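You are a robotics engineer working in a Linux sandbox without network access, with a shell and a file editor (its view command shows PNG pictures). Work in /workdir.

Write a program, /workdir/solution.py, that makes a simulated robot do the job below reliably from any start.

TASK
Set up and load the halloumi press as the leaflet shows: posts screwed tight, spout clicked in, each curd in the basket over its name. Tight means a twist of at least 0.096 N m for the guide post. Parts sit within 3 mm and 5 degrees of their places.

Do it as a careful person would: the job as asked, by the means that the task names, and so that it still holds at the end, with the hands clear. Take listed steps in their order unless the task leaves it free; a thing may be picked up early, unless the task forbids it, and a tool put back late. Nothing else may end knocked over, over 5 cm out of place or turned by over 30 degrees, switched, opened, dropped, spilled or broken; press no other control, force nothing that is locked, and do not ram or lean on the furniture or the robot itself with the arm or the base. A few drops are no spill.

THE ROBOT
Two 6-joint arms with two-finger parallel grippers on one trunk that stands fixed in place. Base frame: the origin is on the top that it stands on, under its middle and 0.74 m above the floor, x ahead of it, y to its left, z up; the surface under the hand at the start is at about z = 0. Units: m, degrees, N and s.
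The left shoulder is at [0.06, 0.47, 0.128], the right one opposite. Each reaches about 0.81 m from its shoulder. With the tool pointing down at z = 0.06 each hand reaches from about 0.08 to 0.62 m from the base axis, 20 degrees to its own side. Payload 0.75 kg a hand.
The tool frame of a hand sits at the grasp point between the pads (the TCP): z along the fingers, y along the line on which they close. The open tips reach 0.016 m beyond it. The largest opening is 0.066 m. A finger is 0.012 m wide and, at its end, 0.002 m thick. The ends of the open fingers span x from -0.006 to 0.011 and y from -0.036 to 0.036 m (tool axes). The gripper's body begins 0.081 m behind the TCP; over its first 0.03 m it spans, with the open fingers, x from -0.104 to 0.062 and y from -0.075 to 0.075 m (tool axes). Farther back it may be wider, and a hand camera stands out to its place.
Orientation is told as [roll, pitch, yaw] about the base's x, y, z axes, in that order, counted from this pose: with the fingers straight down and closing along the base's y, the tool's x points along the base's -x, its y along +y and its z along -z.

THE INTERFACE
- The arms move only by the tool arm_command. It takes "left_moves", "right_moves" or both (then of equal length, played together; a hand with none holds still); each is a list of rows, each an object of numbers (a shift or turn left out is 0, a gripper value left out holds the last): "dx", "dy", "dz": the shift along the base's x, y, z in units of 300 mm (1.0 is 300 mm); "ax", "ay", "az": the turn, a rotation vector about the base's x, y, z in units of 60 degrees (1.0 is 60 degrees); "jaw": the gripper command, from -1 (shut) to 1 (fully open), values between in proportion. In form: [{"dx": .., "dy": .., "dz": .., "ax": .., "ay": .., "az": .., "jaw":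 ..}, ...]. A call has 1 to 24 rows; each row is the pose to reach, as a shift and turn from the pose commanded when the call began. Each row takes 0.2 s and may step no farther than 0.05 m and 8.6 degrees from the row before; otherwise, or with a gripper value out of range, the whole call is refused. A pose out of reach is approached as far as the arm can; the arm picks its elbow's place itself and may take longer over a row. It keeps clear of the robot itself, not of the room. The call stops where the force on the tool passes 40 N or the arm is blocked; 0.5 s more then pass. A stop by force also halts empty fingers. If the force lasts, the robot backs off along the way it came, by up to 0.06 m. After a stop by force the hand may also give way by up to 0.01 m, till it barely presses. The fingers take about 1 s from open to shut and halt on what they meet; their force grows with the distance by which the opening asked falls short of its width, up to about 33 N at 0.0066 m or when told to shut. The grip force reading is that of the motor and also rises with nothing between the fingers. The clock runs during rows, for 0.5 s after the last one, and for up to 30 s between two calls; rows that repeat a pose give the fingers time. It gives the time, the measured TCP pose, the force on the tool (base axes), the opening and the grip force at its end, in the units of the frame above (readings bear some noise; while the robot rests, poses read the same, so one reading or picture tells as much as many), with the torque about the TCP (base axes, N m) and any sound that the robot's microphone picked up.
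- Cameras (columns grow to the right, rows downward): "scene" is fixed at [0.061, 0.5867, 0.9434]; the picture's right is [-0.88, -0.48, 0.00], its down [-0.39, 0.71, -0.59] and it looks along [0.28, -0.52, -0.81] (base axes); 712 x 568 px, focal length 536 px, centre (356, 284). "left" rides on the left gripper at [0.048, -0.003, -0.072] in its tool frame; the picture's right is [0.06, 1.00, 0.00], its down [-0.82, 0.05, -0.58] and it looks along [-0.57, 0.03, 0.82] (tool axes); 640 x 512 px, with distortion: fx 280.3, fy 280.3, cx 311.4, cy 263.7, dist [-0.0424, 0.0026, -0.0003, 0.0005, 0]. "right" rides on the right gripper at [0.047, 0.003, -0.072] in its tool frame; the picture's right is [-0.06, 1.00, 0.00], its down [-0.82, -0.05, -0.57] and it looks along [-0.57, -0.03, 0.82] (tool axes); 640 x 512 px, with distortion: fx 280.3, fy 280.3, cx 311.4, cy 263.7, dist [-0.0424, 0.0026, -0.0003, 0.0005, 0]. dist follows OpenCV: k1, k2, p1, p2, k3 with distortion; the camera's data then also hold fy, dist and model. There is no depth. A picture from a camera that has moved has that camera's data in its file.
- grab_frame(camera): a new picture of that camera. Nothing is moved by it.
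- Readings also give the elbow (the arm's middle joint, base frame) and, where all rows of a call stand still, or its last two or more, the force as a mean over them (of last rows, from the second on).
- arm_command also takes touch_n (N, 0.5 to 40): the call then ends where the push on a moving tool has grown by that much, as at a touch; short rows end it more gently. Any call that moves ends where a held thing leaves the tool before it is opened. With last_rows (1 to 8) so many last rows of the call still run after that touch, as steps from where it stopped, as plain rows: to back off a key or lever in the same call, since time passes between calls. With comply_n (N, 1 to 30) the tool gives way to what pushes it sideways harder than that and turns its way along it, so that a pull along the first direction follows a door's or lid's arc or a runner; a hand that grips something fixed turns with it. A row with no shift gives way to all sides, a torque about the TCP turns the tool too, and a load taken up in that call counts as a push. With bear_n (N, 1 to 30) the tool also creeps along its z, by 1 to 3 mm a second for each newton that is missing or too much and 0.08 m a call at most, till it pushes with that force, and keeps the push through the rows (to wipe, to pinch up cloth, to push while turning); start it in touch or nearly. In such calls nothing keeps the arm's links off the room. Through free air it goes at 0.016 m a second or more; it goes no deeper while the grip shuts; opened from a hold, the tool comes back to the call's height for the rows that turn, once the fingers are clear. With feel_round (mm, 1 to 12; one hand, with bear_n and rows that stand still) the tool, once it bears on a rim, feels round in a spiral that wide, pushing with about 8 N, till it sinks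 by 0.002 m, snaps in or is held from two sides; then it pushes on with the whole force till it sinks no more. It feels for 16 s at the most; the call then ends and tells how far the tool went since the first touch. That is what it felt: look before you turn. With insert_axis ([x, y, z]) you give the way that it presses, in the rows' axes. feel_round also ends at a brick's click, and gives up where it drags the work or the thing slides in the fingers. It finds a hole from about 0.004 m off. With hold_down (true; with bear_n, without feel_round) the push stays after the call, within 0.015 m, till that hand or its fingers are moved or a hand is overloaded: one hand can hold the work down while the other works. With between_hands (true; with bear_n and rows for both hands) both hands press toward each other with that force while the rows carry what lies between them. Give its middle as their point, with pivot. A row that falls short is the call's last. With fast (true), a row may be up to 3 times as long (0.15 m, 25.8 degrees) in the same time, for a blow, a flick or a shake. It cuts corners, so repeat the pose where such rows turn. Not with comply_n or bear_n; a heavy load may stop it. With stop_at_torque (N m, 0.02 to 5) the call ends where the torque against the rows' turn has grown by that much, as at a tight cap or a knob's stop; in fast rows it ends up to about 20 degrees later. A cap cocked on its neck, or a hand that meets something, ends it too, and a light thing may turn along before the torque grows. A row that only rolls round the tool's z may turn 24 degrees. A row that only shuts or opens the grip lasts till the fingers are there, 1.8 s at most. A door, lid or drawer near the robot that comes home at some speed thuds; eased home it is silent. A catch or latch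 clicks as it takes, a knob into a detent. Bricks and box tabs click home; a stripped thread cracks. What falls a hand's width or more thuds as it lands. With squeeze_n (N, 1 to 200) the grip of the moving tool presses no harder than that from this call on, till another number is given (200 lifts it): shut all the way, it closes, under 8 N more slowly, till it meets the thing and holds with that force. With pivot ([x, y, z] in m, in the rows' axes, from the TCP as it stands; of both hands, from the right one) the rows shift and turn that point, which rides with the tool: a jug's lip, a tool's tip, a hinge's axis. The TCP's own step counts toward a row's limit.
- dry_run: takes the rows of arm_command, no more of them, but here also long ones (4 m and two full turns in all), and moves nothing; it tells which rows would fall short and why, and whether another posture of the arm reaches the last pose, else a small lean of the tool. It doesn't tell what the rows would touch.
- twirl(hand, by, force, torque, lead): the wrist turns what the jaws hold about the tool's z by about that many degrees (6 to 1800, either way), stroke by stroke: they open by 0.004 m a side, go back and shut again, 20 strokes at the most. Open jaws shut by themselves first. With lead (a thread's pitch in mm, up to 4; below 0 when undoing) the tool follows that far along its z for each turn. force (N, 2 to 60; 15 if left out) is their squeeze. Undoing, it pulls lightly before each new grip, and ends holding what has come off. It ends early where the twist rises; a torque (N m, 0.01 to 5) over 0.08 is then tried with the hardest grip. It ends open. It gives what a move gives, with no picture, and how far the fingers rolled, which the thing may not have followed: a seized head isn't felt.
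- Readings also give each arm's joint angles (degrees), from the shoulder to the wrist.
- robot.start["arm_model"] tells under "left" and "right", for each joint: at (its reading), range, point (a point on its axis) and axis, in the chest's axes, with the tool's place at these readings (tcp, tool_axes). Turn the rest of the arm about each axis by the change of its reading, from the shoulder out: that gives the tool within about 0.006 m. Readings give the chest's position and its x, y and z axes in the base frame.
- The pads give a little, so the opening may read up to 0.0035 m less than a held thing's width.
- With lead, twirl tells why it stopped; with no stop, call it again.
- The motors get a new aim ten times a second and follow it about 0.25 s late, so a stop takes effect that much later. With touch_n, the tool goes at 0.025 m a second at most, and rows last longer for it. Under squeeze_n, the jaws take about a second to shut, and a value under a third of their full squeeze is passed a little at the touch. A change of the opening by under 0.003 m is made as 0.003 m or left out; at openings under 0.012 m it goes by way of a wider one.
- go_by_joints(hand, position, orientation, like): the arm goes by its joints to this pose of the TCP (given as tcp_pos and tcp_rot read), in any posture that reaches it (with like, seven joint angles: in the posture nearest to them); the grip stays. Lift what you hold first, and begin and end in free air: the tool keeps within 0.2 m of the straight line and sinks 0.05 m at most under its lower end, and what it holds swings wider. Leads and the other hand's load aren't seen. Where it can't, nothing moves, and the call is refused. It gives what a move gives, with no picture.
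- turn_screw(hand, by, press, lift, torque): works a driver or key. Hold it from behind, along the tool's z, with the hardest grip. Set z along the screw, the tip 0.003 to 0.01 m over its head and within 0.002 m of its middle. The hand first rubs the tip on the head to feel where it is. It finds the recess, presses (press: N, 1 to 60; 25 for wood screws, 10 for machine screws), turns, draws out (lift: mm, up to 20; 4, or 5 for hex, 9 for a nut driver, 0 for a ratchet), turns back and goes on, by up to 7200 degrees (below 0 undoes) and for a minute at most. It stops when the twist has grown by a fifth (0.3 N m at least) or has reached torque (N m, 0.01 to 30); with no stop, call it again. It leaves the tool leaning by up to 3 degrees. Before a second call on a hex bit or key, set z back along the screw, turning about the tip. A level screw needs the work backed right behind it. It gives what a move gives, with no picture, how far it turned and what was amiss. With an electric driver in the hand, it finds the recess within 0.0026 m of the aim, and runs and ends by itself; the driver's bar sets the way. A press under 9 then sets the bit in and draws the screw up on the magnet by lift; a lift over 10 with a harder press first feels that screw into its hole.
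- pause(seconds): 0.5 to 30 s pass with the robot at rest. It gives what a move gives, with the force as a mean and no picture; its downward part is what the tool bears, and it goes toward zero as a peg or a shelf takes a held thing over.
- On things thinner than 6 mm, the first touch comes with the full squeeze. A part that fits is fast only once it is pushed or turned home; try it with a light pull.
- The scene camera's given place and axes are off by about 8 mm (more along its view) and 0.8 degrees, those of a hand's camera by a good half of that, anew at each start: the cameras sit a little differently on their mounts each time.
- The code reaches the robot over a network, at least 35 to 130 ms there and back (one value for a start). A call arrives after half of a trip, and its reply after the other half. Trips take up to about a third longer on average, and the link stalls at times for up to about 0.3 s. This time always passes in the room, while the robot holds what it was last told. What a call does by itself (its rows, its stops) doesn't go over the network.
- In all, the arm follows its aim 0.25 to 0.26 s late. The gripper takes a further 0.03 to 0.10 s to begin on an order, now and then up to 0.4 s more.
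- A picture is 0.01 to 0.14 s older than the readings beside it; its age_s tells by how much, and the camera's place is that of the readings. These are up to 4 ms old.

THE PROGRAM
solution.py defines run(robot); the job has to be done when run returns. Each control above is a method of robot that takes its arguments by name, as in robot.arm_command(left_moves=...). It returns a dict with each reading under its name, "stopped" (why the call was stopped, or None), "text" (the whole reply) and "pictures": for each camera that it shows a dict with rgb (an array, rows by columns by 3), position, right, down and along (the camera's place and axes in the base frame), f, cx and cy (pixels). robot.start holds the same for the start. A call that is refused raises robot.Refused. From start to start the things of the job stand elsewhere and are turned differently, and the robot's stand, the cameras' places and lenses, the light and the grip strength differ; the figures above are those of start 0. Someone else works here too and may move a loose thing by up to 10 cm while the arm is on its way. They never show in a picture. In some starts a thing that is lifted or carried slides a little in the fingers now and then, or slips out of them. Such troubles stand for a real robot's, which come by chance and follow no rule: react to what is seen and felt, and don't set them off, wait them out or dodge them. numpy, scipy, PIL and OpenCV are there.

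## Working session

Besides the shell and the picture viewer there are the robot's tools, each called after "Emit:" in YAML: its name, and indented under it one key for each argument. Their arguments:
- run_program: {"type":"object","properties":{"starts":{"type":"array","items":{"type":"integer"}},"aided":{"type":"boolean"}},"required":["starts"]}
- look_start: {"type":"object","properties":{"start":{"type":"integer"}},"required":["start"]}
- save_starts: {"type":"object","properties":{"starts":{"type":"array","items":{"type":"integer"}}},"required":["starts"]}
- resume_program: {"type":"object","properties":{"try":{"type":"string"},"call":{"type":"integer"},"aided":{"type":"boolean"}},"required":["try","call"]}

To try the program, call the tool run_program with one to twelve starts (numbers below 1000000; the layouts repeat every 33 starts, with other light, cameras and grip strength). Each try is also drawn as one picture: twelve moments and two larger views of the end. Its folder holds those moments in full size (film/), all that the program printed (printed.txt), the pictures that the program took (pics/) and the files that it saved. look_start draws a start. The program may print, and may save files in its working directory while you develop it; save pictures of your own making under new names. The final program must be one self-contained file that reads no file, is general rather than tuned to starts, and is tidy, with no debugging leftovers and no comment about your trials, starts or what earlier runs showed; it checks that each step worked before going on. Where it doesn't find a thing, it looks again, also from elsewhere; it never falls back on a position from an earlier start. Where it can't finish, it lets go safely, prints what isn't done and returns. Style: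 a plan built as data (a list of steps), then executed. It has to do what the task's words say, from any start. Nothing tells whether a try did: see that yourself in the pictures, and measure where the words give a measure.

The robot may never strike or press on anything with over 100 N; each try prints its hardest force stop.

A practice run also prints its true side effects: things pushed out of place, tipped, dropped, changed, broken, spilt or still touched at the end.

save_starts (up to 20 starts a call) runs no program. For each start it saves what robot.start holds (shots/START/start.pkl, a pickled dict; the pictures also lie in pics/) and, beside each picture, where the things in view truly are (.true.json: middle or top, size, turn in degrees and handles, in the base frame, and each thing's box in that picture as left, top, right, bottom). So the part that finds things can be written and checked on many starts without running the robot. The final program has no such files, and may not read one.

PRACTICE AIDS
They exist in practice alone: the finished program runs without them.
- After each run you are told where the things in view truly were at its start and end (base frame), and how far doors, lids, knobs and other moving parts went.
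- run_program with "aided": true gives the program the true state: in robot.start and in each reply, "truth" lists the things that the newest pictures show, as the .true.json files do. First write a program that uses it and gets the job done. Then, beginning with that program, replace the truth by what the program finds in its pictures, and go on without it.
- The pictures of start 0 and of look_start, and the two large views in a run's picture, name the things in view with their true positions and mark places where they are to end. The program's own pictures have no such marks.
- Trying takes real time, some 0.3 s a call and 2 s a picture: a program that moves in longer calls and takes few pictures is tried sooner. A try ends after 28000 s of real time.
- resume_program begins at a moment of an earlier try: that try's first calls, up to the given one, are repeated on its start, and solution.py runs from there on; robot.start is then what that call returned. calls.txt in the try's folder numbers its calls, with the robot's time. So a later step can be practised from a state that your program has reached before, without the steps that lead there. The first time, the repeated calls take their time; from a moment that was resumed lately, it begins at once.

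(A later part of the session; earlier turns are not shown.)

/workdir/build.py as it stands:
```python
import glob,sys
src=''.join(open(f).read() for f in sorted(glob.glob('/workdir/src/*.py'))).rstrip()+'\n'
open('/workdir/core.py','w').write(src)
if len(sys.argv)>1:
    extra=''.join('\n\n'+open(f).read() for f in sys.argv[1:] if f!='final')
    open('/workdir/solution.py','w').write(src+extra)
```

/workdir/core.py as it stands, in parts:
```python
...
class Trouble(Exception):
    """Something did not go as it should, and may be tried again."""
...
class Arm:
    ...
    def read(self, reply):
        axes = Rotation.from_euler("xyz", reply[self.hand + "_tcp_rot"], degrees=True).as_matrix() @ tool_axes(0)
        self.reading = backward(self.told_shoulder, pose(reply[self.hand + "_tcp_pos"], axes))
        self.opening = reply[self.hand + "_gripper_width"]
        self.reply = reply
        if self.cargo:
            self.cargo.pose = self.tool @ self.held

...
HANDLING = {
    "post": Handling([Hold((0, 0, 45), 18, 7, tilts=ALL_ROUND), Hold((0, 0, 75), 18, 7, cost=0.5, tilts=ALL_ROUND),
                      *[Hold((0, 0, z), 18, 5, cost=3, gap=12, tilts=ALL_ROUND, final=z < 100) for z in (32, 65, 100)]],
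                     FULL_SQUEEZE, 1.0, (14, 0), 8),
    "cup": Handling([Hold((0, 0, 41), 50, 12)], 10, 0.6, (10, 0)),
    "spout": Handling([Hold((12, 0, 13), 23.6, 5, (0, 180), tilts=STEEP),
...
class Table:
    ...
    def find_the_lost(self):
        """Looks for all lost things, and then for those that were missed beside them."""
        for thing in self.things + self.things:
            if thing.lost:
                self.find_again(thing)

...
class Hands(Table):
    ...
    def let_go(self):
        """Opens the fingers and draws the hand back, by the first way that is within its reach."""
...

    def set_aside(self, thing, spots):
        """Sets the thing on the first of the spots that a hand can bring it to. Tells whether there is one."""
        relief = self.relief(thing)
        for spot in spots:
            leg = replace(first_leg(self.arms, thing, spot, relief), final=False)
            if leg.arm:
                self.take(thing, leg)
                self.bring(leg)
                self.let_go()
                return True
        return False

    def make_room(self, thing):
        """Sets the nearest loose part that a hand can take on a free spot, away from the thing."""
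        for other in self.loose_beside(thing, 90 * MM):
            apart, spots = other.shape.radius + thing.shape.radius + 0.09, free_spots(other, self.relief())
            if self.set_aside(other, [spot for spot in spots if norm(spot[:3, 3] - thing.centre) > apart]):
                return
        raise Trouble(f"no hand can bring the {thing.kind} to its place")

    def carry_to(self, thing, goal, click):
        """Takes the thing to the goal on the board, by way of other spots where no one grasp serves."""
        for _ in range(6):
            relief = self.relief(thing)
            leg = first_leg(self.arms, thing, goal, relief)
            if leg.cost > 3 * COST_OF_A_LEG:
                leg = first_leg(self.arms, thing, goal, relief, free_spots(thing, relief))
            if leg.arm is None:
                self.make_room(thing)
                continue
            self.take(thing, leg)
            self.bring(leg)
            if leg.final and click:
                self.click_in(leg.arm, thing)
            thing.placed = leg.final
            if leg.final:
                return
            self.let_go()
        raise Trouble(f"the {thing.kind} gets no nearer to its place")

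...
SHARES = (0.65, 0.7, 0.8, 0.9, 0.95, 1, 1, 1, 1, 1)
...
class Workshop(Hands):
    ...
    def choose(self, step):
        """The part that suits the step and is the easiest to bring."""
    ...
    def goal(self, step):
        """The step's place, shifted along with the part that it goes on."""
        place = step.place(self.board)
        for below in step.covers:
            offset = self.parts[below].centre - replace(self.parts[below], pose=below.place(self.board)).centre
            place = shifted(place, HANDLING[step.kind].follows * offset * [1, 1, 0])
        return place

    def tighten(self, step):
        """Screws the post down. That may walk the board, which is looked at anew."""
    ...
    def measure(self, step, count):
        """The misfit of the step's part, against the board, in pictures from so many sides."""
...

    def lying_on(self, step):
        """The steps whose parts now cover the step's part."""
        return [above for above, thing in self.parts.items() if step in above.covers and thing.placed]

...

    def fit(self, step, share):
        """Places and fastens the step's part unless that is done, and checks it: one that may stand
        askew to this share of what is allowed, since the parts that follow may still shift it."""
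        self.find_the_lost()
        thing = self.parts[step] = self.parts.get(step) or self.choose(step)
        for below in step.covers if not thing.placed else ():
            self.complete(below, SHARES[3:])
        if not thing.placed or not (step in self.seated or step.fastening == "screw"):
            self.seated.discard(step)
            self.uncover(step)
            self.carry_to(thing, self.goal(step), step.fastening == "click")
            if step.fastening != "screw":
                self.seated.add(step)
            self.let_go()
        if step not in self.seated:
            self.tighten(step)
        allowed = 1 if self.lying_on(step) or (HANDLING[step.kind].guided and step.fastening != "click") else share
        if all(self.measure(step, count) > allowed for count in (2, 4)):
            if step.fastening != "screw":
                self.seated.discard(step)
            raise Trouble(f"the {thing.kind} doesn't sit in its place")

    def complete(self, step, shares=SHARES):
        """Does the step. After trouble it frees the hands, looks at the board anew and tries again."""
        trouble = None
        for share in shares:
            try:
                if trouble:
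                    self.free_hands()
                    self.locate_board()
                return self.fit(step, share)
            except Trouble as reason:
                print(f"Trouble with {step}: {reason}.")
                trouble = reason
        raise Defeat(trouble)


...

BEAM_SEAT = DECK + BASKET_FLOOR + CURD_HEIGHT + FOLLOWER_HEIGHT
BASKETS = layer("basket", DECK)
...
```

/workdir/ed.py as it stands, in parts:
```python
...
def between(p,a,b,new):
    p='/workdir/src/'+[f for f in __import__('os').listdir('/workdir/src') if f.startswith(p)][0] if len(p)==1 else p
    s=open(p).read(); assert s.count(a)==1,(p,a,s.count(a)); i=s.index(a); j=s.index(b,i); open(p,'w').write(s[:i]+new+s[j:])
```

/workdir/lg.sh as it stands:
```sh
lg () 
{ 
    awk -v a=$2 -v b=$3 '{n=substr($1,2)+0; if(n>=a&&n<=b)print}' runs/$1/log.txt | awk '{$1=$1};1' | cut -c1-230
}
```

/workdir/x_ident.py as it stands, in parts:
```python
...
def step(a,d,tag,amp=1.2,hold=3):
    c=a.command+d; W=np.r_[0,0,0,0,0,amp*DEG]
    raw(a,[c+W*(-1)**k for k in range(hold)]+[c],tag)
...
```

```bash
cd /workdir && for d in runs/041_*; do echo "== $d"; awk '/=== STEP 19/{exit} /TROUBLE|FAILED/' $d/log.txt | cut -c1-130; done
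```

```text
== runs/041_start397
[470] TROUBLE step 3 the spout isn't where it was
[1003] TROUBLE step 10 the curd doesn't sit in its place
[1026] TROUBLE step 10 the left arm was stopped: stopped in row 13 (left hand): the held thing left the tool; the commanded pose i
[1498] TROUBLE step 16 the left arm was stopped: stopped in row 5 (left hand): the held thing left the tool; the commanded pose is
== runs/041_start399
[1026] TROUBLE step 11 the right arm was stopped: stopped in row 4 (right hand): the held thing left the tool; the commanded pose 
[1170] TROUBLE step 11 the right arm was stopped: stopped in row 7 (right hand): the held thing left the tool; the commanded pose 
== runs/041_start402
[261] TROUBLE step 1 the right arm was stopped: stopped in row 7 (right hand): the held thing left the tool; the commanded pose is
[666] TROUBLE step 6 the basket isn't where it was
[843] TROUBLE step 8 the right arm was stopped: stopped in row 8 (right hand): the held thing left the tool; the commanded pose is
[1310] TROUBLE step 12 the follower doesn't sit in its place
== runs/041_start405
== runs/041_start408
== runs/041_start410
[787] TROUBLE step 9 the right arm was stopped: stopped in row 8 (right hand): the held thing left the tool; the commanded pose is
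== runs/041_start413
[1392] TROUBLE step 16 the left arm was stopped: stopped in row 5 (left hand): the held thing left the tool; the commanded pose is
== runs/041_start417
[396] TROUBLE step 2 the cup isn't where it was
[780] TROUBLE step 8 the right arm has no straight way there
== runs/041_start420
[692] TROUBLE step 8 the right arm was stopped: stopped in row 10 (right hand): the held thing left the tool; the commanded pose i
[836] TROUBLE step 9 the left arm was stopped: stopped in row 6 (left hand): the held thing left the tool; the commanded pose is n
[1368] TROUBLE step 14 the follower doesn't sit in its place
== runs/041_start422
== runs/041_start425
[384] TROUBLE step 2 the cup isn't where it was
== runs/041_start428
[399] TROUBLE step 2 the cup isn't where it was
```

```bash
cd /workdir && ls -l --time-style=full-iso runs/041_start*/log.txt | awk '{print substr($7,1,8)}' | tr '\n' ' '; echo; . ./lg.sh; lg 041_start417 770 800 | cut -c1-170; for d in runs/041_*; do awk '/=== STEP 19/{exit} /-- find_again|find_again .* found/' $d/log.txt | awk '{$1=$1};1' | cut -c1-50 | tr '\n' '|'; echo; done
```

```text
08:33:18 08:39:57 08:17:05 08:07:09 08:05:00 08:09:27 08:28:49 08:22:27 08:12:45 08:09:11 08:12:58 08:21:49 
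[771] settle [-0.9 0.4 -1.6] -> [ 0.1 -0.1 -1.3 -0.2 -0.1 0. ] in 1
[772] grip w 47.7 f 3.0 F [ 0.2 0.7 -0.4] M [-0.06, -0.02, -0.05]
[774] fit_in_hand curd found 1.00 moved [ 0.1 0. 0.1 0.1 -0.2 -0.1]
[774] clarity 13.1
[780] fit_in_hand curd found 0.97 moved [-2.7 -0.3 2.9 1.1 -9.5 -0.9]
[780] bring board found 0.92 moved [-0.2 1. -0.1 -0. -0.1 0. ]
[780] settle [ -4.4 -5.7 -11.2] -> [ -4.4 -5.7 -11.2 -6.4 7.2 -0. ] in 0
[780] TROUBLE step 8 the right arm has no straight way there
[780] -- free_hands
[780] -- set_down curd
[787] fit_in_hand curd found 0.96 moved [-2.2 -0.4 1.5 0.2 -8.3 -0.2]
[788] settle [ 3.1 -4.2 -10.5] -> [-0.6 0.1 -1.1 -0.1 0.3 0.1] in 1
[791] lower to 0: 0.4 lateral [ 1.1 -0.4 0.1 0.3 0. -0.2] z [-0.2 -0.3 -0.4] rot [-0.2 -0.2 0.1] w 47.4 f 2.0 F [ 4.9 0.4 -1.8] M [-0.04, -0.01, -0.05]
[793] peek held curd 0.99 [ 0.4 0.5 0.3 0.4 -0.3 -0. ] w 47.4 f 2.6 F [ 3.9 -0.3 -0.7] M [-0.03, 0.01, -0.04]
[795] peek open curd 0.99 [ 0.6 0.3 -0.3 -0. -0.3 -0. ] w 65.6 f 0.1 F [ 3.9 0.2 -1.5] M [-0.06, -0.08, -0.01]
[797] peek away curd 1.00 [ 0.4 -0. -0.2 0.1 -0.2 -0. ] w 65.6 f 0.0 F [2.4 0.2 0. ] M [-0.04, -0.08, -0.07]
[797] -- locate_board
[485] -- find_again spout|[1037] -- find_again curd|[1509] -- find_again beam|
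[1035] -- find_again curd|[1180] -- find_again curd|
[276] -- find_again post|[301] find_again curd found 0.81 moved [-0.2 -0.5 |[679] -- find_again basket|[859] -- find_again curd|


[801] -- find_again curd|
[1407] -- find_again beam|
[410] -- find_again cup|
[709] -- find_again curd|[849] -- find_again curd|

[399] -- find_again cup|
[407] -- find_again cup|
```

```bash
cd /workdir && python3 - <<'E'
from ed import *
old=open('src_040/h_workshop.py').read()
def part(a,b): i=old.index(a); return old[i:old.index(b,i)]
between('h','    def set_aside(self, thing, spots):','    def carry_to',part('    def make_room(self, thing):','    def carry_to'))
between('h','    def lying_on(self, step):','    def fit(self, step, share):','')
between('h','    def fit(self, step, share):','    def complete(self',
'''    def fit(self, step, share):
        """Places and fastens the step's part unless that is done, or it has slipped into its place and needs no
        fastening. Then checks it: one that may stand askew to this share of what is allowed, since the parts
        that follow may still shift it."""
        self.find_the_lost()
        thing = self.parts[step] = self.parts.get(step) or self.choose(step)
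        for below in step.covers if not thing.placed else ():
            self.complete(below, SHARES[3:])
        if not thing.placed or not (step in self.seated or step.fastening == "screw"):
            self.seated = self.seated - {step} if step.fastening else self.seated | {step}
            self.carry_to(thing, self.goal(step), step.fastening == "click")
            if step.fastening == "click":
                self.seated.add(step)
            self.let_go()
        if step not in self.seated:
            self.tighten(step)
        allowed = 1 if HANDLING[step.kind].guided and step.fastening != "click" else share
        if all(self.measure(step, count) > allowed for count in (2, 4)):
            if step.fastening != "screw":
                self.seated.discard(step)
            raise Trouble(f"the {thing.kind} doesn't sit in its place")

''')
s=open('src/h_workshop.py').read()
s=s[:s.index('BEAM_SEAT = ')]+old[old.index('BEAM_SEAT = '):]
open('src/h_workshop.py','w').write(s)
E
diff src_040/h_workshop.py src/h_workshop.py; diff src_040/g_planning.py src/g_planning.py; python3 build.py; awk 'length>120' core.py; python3 -m pyflakes core.py 2>&1 | head; python3 t_kin.py 21 | cut -c1-300
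```

```text
139,140c139,140
<         Loose things beside it, which it may have knocked, are checked too."""
<         last, best, others = replace(thing), (None, 0.5, []), self.others(thing)
---
>         Loose things beside that, which it may have knocked, are checked first."""
>         last, best, thing.lost = replace(thing), (None, 0.5), False
143c143
<                 hint, merit = find_stray(last, self.look_at(middle + PATCH, 6, 0.24), others, middle, 0.2)
---
>                 hint, merit = find_stray(last, self.look_at(middle + PATCH, 6, 0.24), self.others(thing), middle, 0.2)
147,149c147,151
<                     fit = find_stray(thing, views, others, hint.centre, hint.shape.radius + 0.04)
<                     best = max(best, (*fit, views), key=lambda option: option[1])
<             found, merit, views = best
---
>                     for other in self.loose_beside(thing, 30 * MM):
>                         other.lost = not self.refit(other, views, [NEARBY])
>                     fit = find_stray(thing, views, self.others(thing), hint.centre, hint.shape.radius + 0.04)
>                     best = max(best, fit, key=lambda option: option[1])
>             found, merit = best
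155,157c157
<         thing.lost, thing.placed = False, last.placed and bool(norm(found.centre - last.centre) < 15 * MM)
<         for other in self.loose_beside(thing, 30 * MM):
<             other.lost = not self.refit(other, views, [NEARBY])
---
>         thing.placed = last.placed and bool(norm(found.centre - last.centre) < 15 * MM)
331c331
<         for gate, end in zip(gates, [*gates[1:], 0]):
---
>         for gate, end in zip(gates, gates[1:]):
345c345
<         gates = np.array(handling.gates if leg.final else [6]) * MM
---
>         gates = np.array(handling.gates if leg.final else (6, 0)) * MM
566,567c566,568
<         """Places and fastens the step's part unless that is done, and checks it: one that may stand
<         askew to this share of what is allowed, since the parts that follow may still shift it."""
---
>         """Places and fastens the step's part unless that is done, or it has slipped into its place and needs no
>         fastening. Then checks it: one that may stand askew to this share of what is allowed, since the parts
>         that follow may still shift it."""
573c574
<             self.seated.discard(step)
---
>             self.seated = self.seated - {step} if step.fastening else self.seated | {step}
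575c576
<             if step.fastening != "screw":
---
>             if step.fastening == "click":
27,30c27,30
<     the thing has to be well aimed, and it may come to rest by the slack above its place. It comes down at a slant
<     along its own x, and looks alike in so many turns. Where its place doesn't guide it, the hand has to centre it.
<     Its goal follows the part below it by a share of that one's offset. From the height of its plunge it goes down
<     in one stroke, since small steps would shake what it rides on."""
---
>     the thing has to be well aimed. At the last it is let go, or where it comes to rest by the slack above that.
>     It comes down at a slant along its own x, and looks alike in so many turns. Where its place doesn't guide it,
>     the hand has to centre it. Its goal follows the part below it by a share of that one's offset.
>     From the height of its plunge it goes down in one stroke, since small steps would shake what it rides on."""
48,49c48,49
<                      FULL_SQUEEZE, 1.0, (14,), 8),
<     "cup": Handling([Hold((0, 0, 41), 50, 12)], 10, 0.6, (10,)),
---
>                      FULL_SQUEEZE, 1.0, (14, 0), 8),
>     "cup": Handling([Hold((0, 0, 41), 50, 12)], 10, 0.6, (10, 0)),
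53,56c53,56
<                       FULL_SQUEEZE, 0.2, (24.5, 9.5), 3.1, 0.11, 1),
<     "basket": Handling([Hold((0, 0, 32), 56, 12)], 12, 0.2, (9,), guided=False),
<     "curd": Handling([Hold((0, 0, 42.5), 48, 5)], 4, 0.7, (38,), guided=False, follows=0.5),
<     "follower": Handling([Hold((0, 0, 23), 17.5, 9)], 20, 0.15, (5,), guided=False, follows=0.5),
---
>                       FULL_SQUEEZE, 0.2, (24.5, 9.5, 0), 3.1, 0.11, 1),
>     "basket": Handling([Hold((0, 0, 32), 56, 12)], 12, 0.2, (9, 0), guided=False),
>     "curd": Handling([Hold((0, 0, 42.5), 48, 5)], 4, 0.7, (38, 0), guided=False, follows=0.5),
>     "follower": Handling([Hold((0, 0, 23), 17.5, 9)], 20, 0.15, (5, 0), guided=False, follows=0.5),
59,60c59,60
<                      FULL_SQUEEZE, 1.2, (53,), 4.5, symmetry=2),
<     "weight": Handling([Hold((0, 0, 22), 50, 12)], FULL_SQUEEZE, 4.0, (44,), 3, follows=1, plunge=33),
---
>                      FULL_SQUEEZE, 1.2, (53, 4), 4, symmetry=2),
>     "weight": Handling([Hold((0, 0, 22), 50, 12)], FULL_SQUEEZE, 4.0, (44, 0), 3, follows=1, plunge=33),
python3.13: No module named pyflakes
21 52s [765] rows 1059 z 0.202 post:R27/66(9){c0.6>10.1}screwL40/120 post:R17/78(9)screwR0/240 spou:L8/8(11)>[0.32 -0.00]>R16/16(6) bask:L40/40(16)>[0.07 -0.15]>R8/8(10){LEAN 12} curd:R48/48(8){LEAN 26} curd:R40/40(7){LEAN 14} curd:R32/32(7){LEAN 24} foll:L48/48(8){LEAN 43} beam:R32/32(9) weig:R48/4
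```

```bash
cd /workdir && python3 build.py final && cp solution.py final_042.py && rm -rf src_042 && cp -r src src_042 && python3 -c "import solution" && grep -n "open(\|pickle\|truth\|import " solution.py | head -20; cat t_end.py; head -c 600 end039.txt
```

```text
7:import contextlib
8:import copy
9:import functools
10:import itertools
11:import re
12:from dataclasses import dataclass, replace
14:import cv2
15:import numpy as np
16:from scipy import sparse
17:from scipy.spatial import cKDTree
18:from scipy.spatial.transform import Rotation
# true end positions against their places; board heading is refined within its 1 degree rounding
import sys,numpy as np
R=(99,33,-33,-99)
PL={'cup':[(-105,0)],'bas':[(0,y) for y in R],'fol':[(0,y) for y in R],'plain':[(0,99),(0,-33)],'mint':[(0,33)],'chilli':[(0,-99)],'beam':[(0,0)],'wei':[(0,66),(0,-66)]}
Z={'cup':31,'bas':103,'fol':148,'plain':111,'mint':111,'chilli':111,'beam':190,'wei':194}
for l in open(sys.argv[1]):
    parts=[p.split() for p in l.split(';')]; st=parts[0][0]; bx,by,a=map(float,parts[0][2:])
    P=[(p[0],np.array(p[1:],float)*1000) for p in parts[1:]]
    best=None
    for da in np.arange(-.5,.51,.05):
      for dx in np.arange(-.5,.51,.25):
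       for dy in np.arange(-.5,.51,.25):
        h=np.radians(a+90+da); M=np.array([[np.cos(h),-np.sin(h)],[np.sin(h),np.cos(h)]])
        o=np.array([bx*1000+dx,by*1000+dy])+M@[39.75,0]
        e=[min(np.linalg.norm(M.T@(v[:2]-o)-q) for q in PL[k]) for k,v in P]
        if best is None or np.sum(np.square(e))<best[0]: best=(np.sum(np.square(e)),e)
    e=best[1]; W={}
    for (k,v),x in zip(P,e): k2='curd' if k in('plain','mint','chilli') else k; W[k2]=max(W.get(k2,0),x)
    print(st,' '.join('%s %.1f'%kv for kv in W.items()),'| dz max %.0f'%max(abs(v[2]-Z[k]) for k,v in P))
300 B .422 -.096 -93; cup .356 -.093 .031; bas .462 -.064 .103; plain .46 -.132 .111; fol .457 -.197 .148; bas .466 .001 .103; mint .463 -.064 .111; fol .465 .002 .148; bas .456 -.198 .103; plain .466 .002 .111; fol .463 -.065 .148; bas .46 -.131 .103; chilli .458 -.199 .111; fol .46 -.131 .148; beam .461 -.098 .19; wei .465 -.032 .194
301 B .45 .061 -96; cup .386 .067 .032; bas .48 -.042 .103; plain .502 .156 .111; fol .486 .024 .148; bas .493 .089 .103; mint .494 .089 .111; fol .493 .089 .148; bas .487 .025 .103; plain .487 .025 .111; fol .48 -.043 .148; bas .5 .155 .103; chilli .479 -.041 .
```

Emit:
run_program:
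  starts: [312,313,314,315,316,317,318,319,320,321,322,329]
  aided: false

```text
start 312: the program ran to its end; ended at 3941 s after 1549 calls; force stops 0; side effects: none; picture: runs/042_start312/film.png
truly, at the start (base frame, m): draining board middle [0.42, -0.05, 0.048], turned -90.0 degrees; whey cup middle [0.229, -0.098, 0.023], turned 18.0 degrees; rush basket middle [0.256, 0.048, 0.018], turned -171.0 degrees; plain curd middle [0.54, -0.29, 0.028], turned -111.0 degrees; curd follower middle [0.567, 0.414, 0.015], turned -5.0 degrees; rush basket middle [0.373, 0.356, 0.018], turned -102.0 degrees; mint curd middle [0.365, -0.512, 0.022], turned -123.0 degrees; curd follower middle [0.66, 0.228, 0.015], turned 8.0 degrees; rush basket middle [0.448, 0.191, 0.018], turned 29.0 degrees; plain curd middle [0.566, -0.398, 0.022], turned 155.0 degrees; curd follower middle [0.176, 0.25, 0.015], turned 120.0 degrees; rush basket middle [0.552, 0.233, 0.018], turned -112.0 degrees; chilli curd middle [0.607, -0.485, 0.022], turned 11.0 degrees; curd follower middle [0.355, 0.243, 0.015], turned 87.0 degrees; press beam middle [0.125, -0.088, 0.028], turned -85.0 degrees; press weight middle [0.347, -0.437, 0.015], turned 179.0 degrees
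truly, at the end (base frame, m): draining board middle [0.421, -0.049, 0.048], turned -89.0 degrees; whey cup middle [0.355, -0.05, 0.031], turned -85.0 degrees; rush basket middle [0.459, 0.05, 0.103], turned -118.0 degrees; plain curd middle [0.459, -0.082, 0.111], turned -162.0 degrees; curd follower middle [0.462, -0.148, 0.148], turned 71.0 degrees; rush basket middle [0.459, -0.017, 0.103], turned 133.0 degrees; mint curd middle [0.459, -0.016, 0.111], turned 42.0 degrees; curd follower middle [0.46, -0.082, 0.148], turned 2.0 degrees; rush basket middle [0.462, -0.148, 0.103], turned -15.0 degrees; plain curd middle [0.458, 0.05, 0.111], turned 111.0 degrees; curd follower middle [0.46, -0.016, 0.148], turned -149.0 degrees; rush basket middle [0.46, -0.081, 0.103], turned -104.0 degrees; chilli curd middle [0.463, -0.148, 0.111], turned 26.0 degrees; curd follower middle [0.46, 0.049, 0.148], turned -78.0 degrees; press beam middle [0.46, -0.049, 0.19], turned -89.0 degrees; press weight middle [0.461, -0.115, 0.194], turned 105.0 degrees
Trouble with the curd at +33 mm along the board: the curd doesn't sit in its place.

start 313: the program ran to its end; ended at 3944 s after 1551 calls; force stops 0; side effects: none; picture: runs/042_start313/film.png
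truly, at the start (base frame, m): draining board middle [0.404, -0.056, 0.048], turned -88.0 degrees; whey cup middle [0.119, -0.084, 0.023], turned 157.0 degrees; rush basket middle [0.272, 0.275, 0.018], turned -168.0 degrees; plain curd middle [0.467, -0.378, 0.022], turned 0.0 degrees; curd follower middle [0.266, 0.358, 0.015], turned 55.0 degrees; rush basket middle [0.527, 0.278, 0.018], turned 180.0 degrees; mint curd middle [0.333, -0.559, 0.022], turned 151.0 degrees; curd follower middle [0.092, 0.116, 0.015], turned 37.0 degrees; rush basket middle [0.407, 0.18, 0.018], turned 72.0 degrees; plain curd middle [0.689, -0.317, 0.022], turned 45.0 degrees; curd follower middle [0.436, 0.284, 0.015], turned -131.0 degrees; rush basket middle [0.703, 0.253, 0.018], turned 177.0 degrees; chilli curd middle [0.144, -0.206, 0.022], turned -139.0 degrees; curd follower middle [0.355, 0.304, 0.015], turned -96.0 degrees; press beam middle [0.243, -0.051, 0.028], turned -90.0 degrees; press weight middle [0.223, -0.45, 0.015], turned -10.0 degrees
truly, at the end (base frame, m): draining board middle [0.405, -0.057, 0.048], turned -87.0 degrees; whey cup middle [0.34, -0.06, 0.031], turned 153.0 degrees; rush basket middle [0.442, -0.024, 0.103], turned -120.0 degrees; plain curd middle [0.446, -0.088, 0.111], turned 42.0 degrees; curd follower middle [0.448, -0.156, 0.148], turned -6.0 degrees; rush basket middle [0.441, 0.042, 0.103], turned -41.0 degrees; mint curd middle [0.442, -0.024, 0.111], turned -33.0 degrees; curd follower middle [0.441, 0.043, 0.148], turned -46.0 degrees; rush basket middle [0.446, -0.088, 0.103], turned 98.0 degrees; plain curd middle [0.441, 0.043, 0.111], turned 56.0 degrees; curd follower middle [0.446, -0.089, 0.148], turned 107.0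 degrees; rush basket middle [0.449, -0.155, 0.103], turned -112.0 degrees; curd follower middle [0.443, -0.022, 0.148], turned -25.0 degrees; press beam middle [0.444, -0.055, 0.19], turned -87.0 degrees; press weight middle [0.447, -0.121, 0.194], turned -74.0 degrees; press weight middle [0.441, 0.01, 0.194], turned -20.0 degrees
Trouble with the curd at -33 mm along the board: the right arm was stopped: stopped in row 6 (right hand): the held thing left the tool; the commanded pose is now the measured one.

start 314: the program ran to its end; ended at 3697 s after 1494 calls; force stops 0; side effects: none; picture: runs/042_start314/film.png
truly, at the start (base frame, m): draining board middle [0.453, 0.047, 0.048], turned -94.0 degrees; whey cup middle [0.292, 0.045, 0.023], turned -103.0 degrees; rush basket middle [0.518, 0.389, 0.018], turned 54.0 degrees; plain curd middle [0.669, -0.328, 0.022], turned -62.0 degrees; curd follower middle [0.365, 0.421, 0.015], turned -113.0 degrees; rush basket middle [0.368, 0.33, 0.018], turned -79.0 degrees; mint curd middle [0.176, -0.124, 0.022], turned -93.0 degrees; curd follower middle [0.224, 0.477, 0.015], turned 69.0 degrees; rush basket middle [0.461, 0.282, 0.018], turned -85.0 degrees; plain curd middle [0.5, -0.316, 0.022], turned -87.0 degrees; curd follower middle [0.437, 0.416, 0.015], turned -6.0 degrees; rush basket middle [0.639, 0.376, 0.018], turned -41.0 degrees; chilli curd middle [0.215, -0.199, 0.028], turned 91.0 degrees; curd follower middle [0.4, 0.499, 0.015], turned -166.0 degrees; press beam middle [0.167, 0.169, 0.028], turned 102.0 degrees; press weight middle [0.3, -0.351, 0.015], turned 40.0 degrees
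truly, at the end (base frame, m): draining board middle [0.456, 0.046, 0.048], turned -94.0 degrees; whey cup middle [0.39, 0.051, 0.031], turned -173.0 degrees; rush basket middle [0.498, 0.076, 0.103], turned -41.0 degrees; plain curd middle [0.493, 0.011, 0.111], turned -15.0 degrees; curd follower middle [0.493, 0.01, 0.148], turned 107.0 degrees; rush basket middle [0.493, 0.011, 0.103], turned 171.0 degrees; mint curd middle [0.498, 0.075, 0.111], turned -52.0 degrees; curd follower middle [0.489, -0.055, 0.148], turned -93.0 degrees; rush basket middle [0.488, -0.054, 0.103], turned -67.0 degrees; plain curd middle [0.502, 0.141, 0.111], turned 81.0 degrees; curd follower middle [0.497, 0.076, 0.148], turned -100.0 degrees; rush basket middle [0.502, 0.142, 0.103], turned 37.0 degrees; chilli curd middle [0.489, -0.055, 0.111], turned 139.0 degrees; curd follower middle [0.502, 0.142, 0.148], turned 137.0 degrees; press beam middle [0.496, 0.043, 0.19], turned 86.0 degrees; press weight middle [0.501, 0.109, 0.194], turned 133.0 degrees
Trouble with the curd at -99 mm along the board: the curd doesn't sit in its place.

start 315: the program ran to its end; ended at 4082 s after 1622 calls; force stops 0; side effects: none; picture: runs/042_start315/film.png
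truly, at the start (base frame, m): draining board middle [0.421, 0.05, 0.048], turned -90.0 degrees; whey cup middle [0.256, -0.051, 0.023], turned -114.0 degrees; rush basket middle [0.251, 0.194, 0.018], turned -116.0 degrees; plain curd middle [0.239, -0.145, 0.026], turned -174.0 degrees; curd follower middle [0.201, 0.389, 0.015], turned -63.0 degrees; rush basket middle [0.359, 0.301, 0.018], turned 170.0 degrees; mint curd middle [0.35, -0.215, 0.028], turned -84.0 degrees; curd follower middle [0.724, 0.432, 0.015], turned 162.0 degrees; rush basket middle [0.464, 0.283, 0.018], turned 167.0 degrees; plain curd middle [0.506, -0.308, 0.022], turned -98.0 degrees; curd follower middle [0.366, 0.387, 0.015], turned 32.0 degrees; rush basket middle [0.458, 0.378, 0.018], turned -110.0 degrees; chilli curd middle [0.128, -0.323, 0.022], turned 58.0 degrees; curd follower middle [0.684, 0.361, 0.015], turned -3.0 degrees; press beam middle [0.153, 0.083, 0.028], turned -85.0 degrees; press weight middle [0.416, -0.327, 0.015], turned -170.0 degrees
truly, at the end (base frame, m): draining board middle [0.42, 0.05, 0.048], turned -90.0 degrees; whey cup middle [0.353, 0.05, 0.031], turned -8.0 degrees; rush basket middle [0.458, 0.084, 0.103], turned -77.0 degrees; plain curd middle [0.461, 0.15, 0.111], turned -31.0 degrees; curd follower middle [0.459, 0.083, 0.148], turned 109.0 degrees; rush basket middle [0.459, 0.017, 0.103], turned -174.0 degrees; mint curd middle [0.458, 0.083, 0.111], turned 6.0 degrees; curd follower middle [0.459, -0.048, 0.148], turned 76.0 degrees; rush basket middle [0.459, -0.05, 0.103], turned -166.0 degrees; plain curd middle [0.46, 0.016, 0.111], turned 45.0 degrees; curd follower middle [0.46, 0.151, 0.148], turned 100.0 degrees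; rush basket middle [0.46, 0.149, 0.103], turned -19.0 degrees; chilli curd middle [0.459, -0.049, 0.111], turned -61.0 degrees; curd follower middle [0.459, 0.017, 0.148], turned -32.0 degrees; press beam middle [0.459, 0.052, 0.19], turned -90.0 degrees; press weight middle [0.46, 0.118, 0.194], turned 155.0 degrees
Trouble with the cup at +0 mm along the board: the cup doesn't sit in its place.

start 316: the program ran to its end; ended at 3817 s after 1490 calls; force stops 0; side effects: none; picture: runs/042_start316/film.png
truly, at the start (base frame, m): draining board middle [0.398, 0.054, 0.048], turned -85.0 degrees; whey cup middle [0.176, -0.288, 0.023], turned -152.0 degrees; rush basket middle [0.458, 0.514, 0.018], turned -18.0 degrees; plain curd middle [0.529, -0.477, 0.022], turned 18.0 degrees; curd follower middle [0.26, 0.359, 0.015], turned -9.0 degrees; rush basket middle [0.052, 0.137, 0.018], turned 103.0 degrees; mint curd middle [0.412, -0.389, 0.022], turned -62.0 degrees; curd follower middle [0.64, 0.453, 0.015], turned -145.0 degrees; rush basket middle [0.659, 0.332, 0.018], turned -108.0 degrees; plain curd middle [0.651, -0.311, 0.022], turned 39.0 degrees; curd follower middle [0.46, 0.295, 0.015], turned -179.0 degrees; rush basket middle [0.551, 0.338, 0.018], turned 19.0 degrees; chilli curd middle [0.411, -0.19, 0.028], turned -61.0 degrees; curd follower middle [0.371, 0.295, 0.015], turned 111.0 degrees; press beam middle [0.218, 0.061, 0.028], turned -88.0 degrees; press weight middle [0.237, -0.367, 0.015], turned -176.0 degrees
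truly, at the end (base frame, m): draining board middle [0.399, 0.054, 0.048], turned -84.0 degrees; whey cup middle [0.334, 0.046, 0.031], turned 34.0 degrees; rush basket middle [0.442, 0.026, 0.103], turned -149.0 degrees; plain curd middle [0.429, 0.157, 0.111], turned -29.0 degrees; curd follower middle [0.429, 0.157, 0.148], turned 79.0 degrees; rush basket middle [0.429, 0.157, 0.103], turned 35.0 degrees; mint curd middle [0.435, 0.089, 0.111], turned -116.0 degrees; curd follower middle [0.441, 0.027, 0.148], turned 161.0 degrees; rush basket middle [0.449, -0.04, 0.103], turned -132.0 degrees; plain curd middle [0.441, 0.025, 0.111], turned 128.0 degrees; curd follower middle [0.449, -0.041, 0.148], turned -98.0 degrees; rush basket middle [0.436, 0.089, 0.103], turned -42.0 degrees; chilli curd middle [0.449, -0.041, 0.111], turned 5.0 degrees; curd follower middle [0.436, 0.09, 0.148], turned 170.0 degrees; press beam middle [0.44, 0.058, 0.19], turned 96.0 degrees; press weight middle [0.447, -0.007, 0.194], turned -56.0 degrees
Trouble with the cup at +0 mm along the board: the cup isn't where it was.

start 317: the program ran to its end; ended at 4294 s after 1647 calls; force stops 0; side effects: none; picture: runs/042_start317/film.png
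truly, at the start (base frame, m): draining board middle [0.42, -0.05, 0.048], turned -90.0 degrees; whey cup middle [0.627, -0.287, 0.023], turned -98.0 degrees; rush basket middle [0.067, 0.099, 0.018], turned 175.0 degrees; plain curd middle [0.721, -0.293, 0.022], turned -27.0 degrees; curd follower middle [0.171, 0.198, 0.015], turned 44.0 degrees; rush basket middle [0.211, 0.376, 0.018], turned 70.0 degrees; mint curd middle [0.491, -0.464, 0.022], turned -51.0 degrees; curd follower middle [0.407, 0.198, 0.015], turned 94.0 degrees; rush basket middle [0.491, 0.391, 0.018], turned -135.0 degrees; plain curd middle [0.429, -0.274, 0.028], turned -76.0 degrees; curd follower middle [0.298, 0.182, 0.015], turned -74.0 degrees; rush basket middle [0.497, 0.234, 0.018], turned -30.0 degrees; chilli curd middle [0.267, -0.357, 0.022], turned -64.0 degrees; curd follower middle [0.618, 0.29, 0.015], turned -170.0 degrees; press beam middle [0.25, -0.053, 0.028], turned -96.0 degrees; press weight middle [0.216, -0.458, 0.015], turned 23.0 degrees
truly, at the end (base frame, m): draining board middle [0.419, -0.052, 0.048], turned -90.0 degrees; whey cup middle [0.354, -0.051, 0.031], turned -160.0 degrees; rush basket middle [0.459, 0.047, 0.103], turned 78.0 degrees; plain curd middle [0.459, -0.085, 0.111], turned -19.0 degrees; curd follower middle [0.458, 0.045, 0.148], turned 38.0 degrees; rush basket middle [0.459, -0.152, 0.103], turned -40.0 degrees; mint curd middle [0.459, -0.019, 0.111], turned 112.0 degrees; curd follower middle [0.459, -0.153, 0.148], turned -35.0 degrees; rush basket middle [0.458, -0.085, 0.103], turned -143.0 degrees; plain curd middle [0.459, 0.046, 0.111], turned -119.0 degrees; curd follower middle [0.459, -0.019, 0.148], turned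 9.0 degrees; rush basket middle [0.458, -0.019, 0.103], turned -14.0 degrees; chilli curd middle [0.459, -0.151, 0.111], turned 86.0 degrees; curd follower middle [0.459, -0.086, 0.148], turned -139.0 degrees; press beam middle [0.459, -0.053, 0.19], turned -90.0 degrees; press weight middle [0.46, -0.119, 0.194], turned -112.0 degrees
Trouble with the post at -157 mm along the board: the right arm was stopped: stopped in row 6 (right hand): the held thing left the tool; the commanded pose is now the measured one.
Trouble with the curd at -33 mm along the board: the right arm was stopped: stopped in row 8 (right hand): the held thing left the tool; the commanded pose is now the measured one.
Trouble with the follower at -33 mm along the board: the follower doesn't sit in its place.

start 318: the program ran to its end; ended at 4047 s after 1567 calls; force stops 0; side effects: none; picture: runs/042_start318/film.png
truly, at the start (base frame, m): draining board middle [0.459, -0.028, 0.048], turned -93.0 degrees; whey cup middle [0.233, -0.38, 0.023], turned 66.0 degrees; rush basket middle [0.321, 0.243, 0.018], turned -167.0 degrees; plain curd middle [0.693, -0.316, 0.022], turned -111.0 degrees; curd follower middle [0.2, 0.257, 0.015], turned 65.0 degrees; rush basket middle [0.457, 0.271, 0.018], turned 173.0 degrees; mint curd middle [0.298, -0.511, 0.022], turned 57.0 degrees; curd follower middle [0.41, 0.396, 0.015], turned 177.0 degrees; rush basket middle [0.716, 0.305, 0.018], turned -175.0 degrees; plain curd middle [0.479, -0.402, 0.022], turned 36.0 degrees; curd follower middle [0.314, 0.338, 0.015], turned 28.0 degrees; rush basket middle [0.602, 0.281, 0.018], turned 114.0 degrees; chilli curd middle [0.109, -0.028, 0.022], turned 8.0 degrees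; curd follower middle [0.59, 0.381, 0.015], turned -57.0 degrees; press beam middle [0.22, -0.05, 0.028], turned -90.0 degrees; press weight middle [0.388, -0.41, 0.015], turned 86.0 degrees
truly, at the end (base frame, m): draining board middle [0.458, -0.027, 0.048], turned -91.0 degrees; whey cup middle [0.393, -0.025, 0.031], turned -103.0 degrees; rush basket middle [0.499, 0.005, 0.103], turned 123.0 degrees; plain curd middle [0.497, -0.061, 0.111], turned -136.0 degrees; curd follower middle [0.496, -0.127, 0.148], turned -42.0 degrees; rush basket middle [0.497, -0.06, 0.103], turned 179.0 degrees; mint curd middle [0.5, 0.006, 0.111], turned 48.0 degrees; curd follower middle [0.499, 0.072, 0.148], turned 123.0 degrees; rush basket middle [0.496, -0.127, 0.103], turned -94.0 degrees; plain curd middle [0.499, 0.072, 0.111], turned -27.0 degrees; curd follower middle [0.499, 0.006, 0.148], turned -56.0 degrees; rush basket middle [0.499, 0.071, 0.103], turned 113.0 degrees; chilli curd middle [0.497, -0.128, 0.111], turned -144.0 degrees; curd follower middle [0.497, -0.062, 0.148], turned -89.0 degrees; press beam middle [0.498, -0.029, 0.19], turned -91.0 degrees; press weight middle [0.497, -0.094, 0.194], turned 27.0 degrees
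Trouble with the follower at -33 mm along the board: the follower doesn't sit in its place.

start 319: the program ran to its end; ended at 4409 s after 1744 calls; force stops 0; side effects: none; picture: runs/042_start319/film.png
truly, at the start (base frame, m): draining board middle [0.458, -0.052, 0.048], turned -88.0 degrees; whey cup middle [0.306, -0.156, 0.023], turned -102.0 degrees; rush basket middle [0.237, 0.375, 0.018], turned 54.0 degrees; plain curd middle [0.22, -0.318, 0.026], turned -13.0 degrees; curd follower middle [0.125, 0.258, 0.015], turned -67.0 degrees; rush basket middle [0.355, 0.265, 0.018], turned 31.0 degrees; mint curd middle [0.474, -0.384, 0.022], turned -99.0 degrees; curd follower middle [0.242, 0.263, 0.015], turned 77.0 degrees; rush basket middle [0.304, 0.175, 0.018], turned 180.0 degrees; plain curd middle [0.657, -0.325, 0.022], turned -93.0 degrees; curd follower middle [0.447, 0.218, 0.015], turned 57.0 degrees; rush basket middle [0.478, 0.33, 0.018], turned 61.0 degrees; chilli curd middle [0.348, -0.344, 0.025], turned -60.0 degrees; curd follower middle [0.534, 0.18, 0.015], turned 8.0 degrees; press beam middle [0.205, -0.056, 0.028], turned 81.0 degrees; press weight middle [0.27, -0.481, 0.015], turned 30.0 degrees
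truly, at the end (base frame, m): draining board middle [0.459, -0.053, 0.048], turned -87.0 degrees; whey cup middle [0.394, -0.056, 0.032], turned -44.0 degrees; rush basket middle [0.503, -0.15, 0.103], turned -64.0 degrees; plain curd middle [0.5, -0.084, 0.111], turned -114.0 degrees; curd follower middle [0.499, -0.084, 0.148], turned -155.0 degrees; rush basket middle [0.499, -0.084, 0.103], turned -63.0 degrees; mint curd middle [0.497, -0.018, 0.111], turned -178.0 degrees; curd follower middle [0.498, -0.018, 0.148], turned 109.0 degrees; rush basket middle [0.495, 0.048, 0.103], turned 152.0 degrees; plain curd middle [0.495, 0.048, 0.111], turned -68.0 degrees; curd follower middle [0.494, 0.049, 0.148], turned 165.0 degrees; rush basket middle [0.497, -0.019, 0.103], turned -26.0 degrees; chilli curd middle [0.504, -0.15, 0.111], turned 2.0 degrees; curd follower middle [0.503, -0.15, 0.148], turned 169.0 degrees; press beam middle [0.498, -0.051, 0.19], turned 92.0 degrees; press weight middle [0.5, -0.118, 0.194], turned 153.0 degrees
Trouble with the cup at +0 mm along the board: the cup doesn't sit in its place.
Trouble with the curd at +99 mm along the board: the curd doesn't sit in its place.
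Trouble with the curd at +99 mm along the board: the curd doesn't sit in its place.

start 320: the program ran to its end; ended at 3814 s after 1487 calls; force stops 0; side effects: none; picture: runs/042_start320/film.png
truly, at the start (base frame, m): draining board middle [0.336, -0.01, 0.048], turned -91.0 degrees; whey cup middle [0.031, -0.237, 0.023], turned -161.0 degrees; rush basket middle [-0.012, 0.241, 0.018], turned 6.0 degrees; plain curd middle [0.019, -0.319, 0.022], turned 167.0 degrees; curd follower middle [0.044, 0.097, 0.015], turned -177.0 degrees; rush basket middle [0.226, 0.251, 0.018], turned 141.0 degrees; mint curd middle [0.177, 0.034, 0.022], turned 0.0 degrees; curd follower middle [0.108, 0.33, 0.015], turned -151.0 degrees; rush basket middle [0.309, 0.254, 0.018], turned -90.0 degrees; plain curd middle [0.282, -0.328, 0.022], turned 44.0 degrees; curd follower middle [0.285, 0.425, 0.015], turned -46.0 degrees; rush basket middle [0.492, 0.283, 0.018], turned -42.0 degrees; chilli curd middle [0.368, -0.343, 0.022], turned -13.0 degrees; curd follower middle [0.367, 0.351, 0.015], turned -165.0 degrees; press beam middle [0.12, 0.0, 0.028], turned -90.0 degrees; press weight middle [0.457, -0.406, 0.015], turned -74.0 degrees
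truly, at the end (base frame, m): draining board middle [0.339, -0.01, 0.048], turned -91.0 degrees; whey cup middle [0.274, -0.009, 0.031], turned -86.0 degrees; rush basket middle [0.378, -0.11, 0.103], turned 111.0 degrees; plain curd middle [0.378, -0.045, 0.111], turned 24.0 degrees; curd follower middle [0.379, -0.043, 0.148], turned 25.0 degrees; rush basket middle [0.38, 0.089, 0.103], turned -10.0 degrees; mint curd middle [0.379, 0.022, 0.111], turned 111.0 degrees; curd follower middle [0.378, -0.11, 0.148], turned 93.0 degrees; rush basket middle [0.379, -0.044, 0.103], turned -22.0 degrees; plain curd middle [0.38, 0.088, 0.111], turned 134.0 degrees; curd follower middle [0.38, 0.023, 0.148], turned 163.0 degrees; rush basket middle [0.379, 0.022, 0.103], turned -147.0 degrees; chilli curd middle [0.378, -0.11, 0.111], turned -141.0 degrees; curd follower middle [0.381, 0.088, 0.148], turned -106.0 degrees; press beam middle [0.379, -0.01, 0.19], turned -91.0 degrees; press weight middle [0.38, 0.055, 0.194], turned 16.0 degrees
Trouble with the weight at +66 mm along the board: the right arm was stopped: stopped in row 7 (right hand): the held thing left the tool; the commanded pose is now the measured one.

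start 321: the program ran to its end; ended at 3594 s after 1364 calls; force stops 0; side effects: none; picture: runs/042_start321/film.png
truly, at the start (base frame, m): draining board middle [0.448, 0.012, 0.048], turned -86.0 degrees; whey cup middle [0.287, 0.16, 0.023], turned 11.0 degrees; rush basket middle [0.044, 0.209, 0.018], turned -117.0 degrees; plain curd middle [0.262, -0.328, 0.026], turned -151.0 degrees; curd follower middle [0.232, 0.418, 0.015], turned -103.0 degrees; rush basket middle [0.283, 0.245, 0.018], turned 79.0 degrees; mint curd middle [0.132, -0.179, 0.022], turned -174.0 degrees; curd follower middle [0.456, 0.362, 0.015], turned 96.0 degrees; rush basket middle [0.435, 0.274, 0.018], turned -114.0 degrees; plain curd middle [0.528, -0.45, 0.022], turned -3.0 degrees; curd follower middle [0.533, 0.356, 0.015], turned -159.0 degrees; rush basket middle [0.455, 0.444, 0.018], turned 94.0 degrees; chilli curd middle [0.443, -0.419, 0.022], turned 178.0 degrees; curd follower middle [0.532, 0.243, 0.015], turned -78.0 degrees; press beam middle [0.215, 0.016, 0.028], turned -88.0 degrees; press weight middle [0.234, -0.453, 0.015], turned -21.0 degrees
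truly, at the end (base frame, m): draining board middle [0.451, 0.013, 0.048], turned -86.0 degrees; whey cup middle [0.385, 0.009, 0.031], turned -43.0 degrees; rush basket middle [0.487, 0.048, 0.103], turned 22.0 degrees; plain curd middle [0.483, 0.114, 0.111], turned -25.0 degrees; curd follower middle [0.496, -0.084, 0.148], turned -31.0 degrees; rush basket middle [0.483, 0.114, 0.103], turned 69.0 degrees; mint curd middle [0.488, 0.047, 0.111], turned -155.0 degrees; curd follower middle [0.492, -0.017, 0.148], turned 116.0 degrees; rush basket middle [0.492, -0.017, 0.103], turned -94.0 degrees; plain curd middle [0.492, -0.018, 0.111], turned -81.0 degrees; curd follower middle [0.485, 0.115, 0.148], turned 63.0 degrees; rush basket middle [0.495, -0.082, 0.103], turned 99.0 degrees; chilli curd middle [0.495, -0.084, 0.111], turned -102.0 degrees; curd follower middle [0.488, 0.048, 0.148], turned -51.0 degrees; press beam middle [0.49, 0.016, 0.19], turned -86.0 degrees; press weight middle [0.494, -0.05, 0.194], turned -84.0 degrees

start 322: the program ran to its end; ended at 3588 s after 1426 calls; force stops 0; side effects: none; picture: runs/042_start322/film.png
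truly, at the start (base frame, m): draining board middle [0.461, 0.053, 0.048], turned -87.0 degrees; whey cup middle [0.288, -0.054, 0.023], turned -71.0 degrees; rush basket middle [0.128, 0.163, 0.018], turned -18.0 degrees; plain curd middle [0.424, -0.388, 0.022], turned -121.0 degrees; curd follower middle [0.302, 0.32, 0.015], turned -134.0 degrees; rush basket middle [0.426, 0.466, 0.018], turned 98.0 degrees; mint curd middle [0.512, -0.408, 0.022], turned 176.0 degrees; curd follower middle [0.307, 0.422, 0.015], turned -161.0 degrees; rush basket middle [0.482, 0.311, 0.018], turned -170.0 degrees; plain curd middle [0.329, -0.3, 0.022], turned -68.0 degrees; curd follower middle [0.623, 0.474, 0.015], turned -101.0 degrees; rush basket middle [0.599, 0.309, 0.018], turned 1.0 degrees; chilli curd middle [0.647, -0.294, 0.022], turned -164.0 degrees; curd follower middle [0.624, 0.394, 0.015], turned -174.0 degrees; press beam middle [0.21, 0.087, 0.028], turned -91.0 degrees; press weight middle [0.464, -0.28, 0.015], turned -17.0 degrees
truly, at the end (base frame, m): draining board middle [0.46, 0.052, 0.048], turned -86.0 degrees; whey cup middle [0.395, 0.047, 0.031], turned -30.0 degrees; rush basket middle [0.501, 0.022, 0.103], turned -83.0 degrees; plain curd middle [0.502, 0.021, 0.111], turned 160.0 degrees; curd follower middle [0.504, -0.044, 0.148], turned 139.0 degrees; rush basket middle [0.497, 0.087, 0.103], turned -11.0 degrees; mint curd middle [0.496, 0.087, 0.111], turned 112.0 degrees; curd follower middle [0.501, 0.021, 0.148], turned -113.0 degrees; rush basket middle [0.505, -0.044, 0.103], turned -167.0 degrees; plain curd middle [0.493, 0.153, 0.111], turned -87.0 degrees; curd follower middle [0.497, 0.087, 0.148], turned -128.0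 degrees; rush basket middle [0.493, 0.153, 0.103], turned 124.0 degrees; chilli curd middle [0.504, -0.044, 0.111], turned 163.0 degrees; curd follower middle [0.493, 0.153, 0.148], turned 152.0 degrees; press beam middle [0.498, 0.055, 0.19], turned -87.0 degrees; press weight middle [0.495, 0.12, 0.194], turned 100.0 degrees

start 329: the program ran to its end; ended at 3468 s after 1364 calls; force stops 0; side effects: none; picture: runs/042_start329/film.png
truly, at the start (base frame, m): draining board middle [0.38, -0.039, 0.048], turned 94.0 degrees; whey cup middle [0.146, -0.103, 0.023], turned 84.0 degrees; rush basket middle [0.123, 0.16, 0.018], turned -122.0 degrees; plain curd middle [0.609, -0.327, 0.022], turned 81.0 degrees; curd follower middle [0.483, 0.414, 0.015], turned -61.0 degrees; rush basket middle [0.316, 0.254, 0.018], turned 179.0 degrees; mint curd middle [0.36, -0.317, 0.028], turned 127.0 degrees; curd follower middle [0.35, 0.394, 0.015], turned 132.0 degrees; rush basket middle [0.408, 0.214, 0.018], turned -92.0 degrees; plain curd middle [0.603, -0.469, 0.022], turned -83.0 degrees; curd follower middle [0.51, 0.235, 0.015], turned 36.0 degrees; rush basket middle [0.656, 0.24, 0.018], turned 42.0 degrees; chilli curd middle [0.444, -0.361, 0.022], turned -10.0 degrees; curd follower middle [0.544, 0.11, 0.015], turned 90.0 degrees; press beam middle [0.22, -0.05, 0.028], turned -90.0 degrees; press weight middle [0.426, -0.539, 0.015], turned 132.0 degrees
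truly, at the end (base frame, m): draining board middle [0.378, -0.046, 0.048], turned 93.0 degrees; rush basket middle [0.344, -0.146, 0.103], turned 82.0 degrees; plain curd middle [0.337, -0.015, 0.111], turned 128.0 degrees; curd follower middle [0.338, -0.014, 0.148], turned 1.0 degrees; rush basket middle [0.34, -0.08, 0.103], turned 95.0 degrees; mint curd middle [0.34, -0.08, 0.111], turned 174.0 degrees; curd follower middle [0.334, 0.053, 0.148], turned -173.0 degrees; rush basket middle [0.337, -0.015, 0.103], turned 1.0 degrees; plain curd middle [0.343, -0.147, 0.111], turned -133.0 degrees; curd follower middle [0.343, -0.146, 0.148], turned 84.0 degrees; rush basket middle [0.334, 0.051, 0.103], turned 112.0 degrees; chilli curd middle [0.334, 0.053, 0.111], turned -41.0 degrees; curd follower middle [0.341, -0.08, 0.148], turned 101.0 degrees; press beam middle [0.34, -0.047, 0.19], turned -87.0 degrees; press weight middle [0.336, 0.019, 0.194], turned 90.0 degrees; press weight middle [0.344, -0.113, 0.194], turned -33.0 degrees
```

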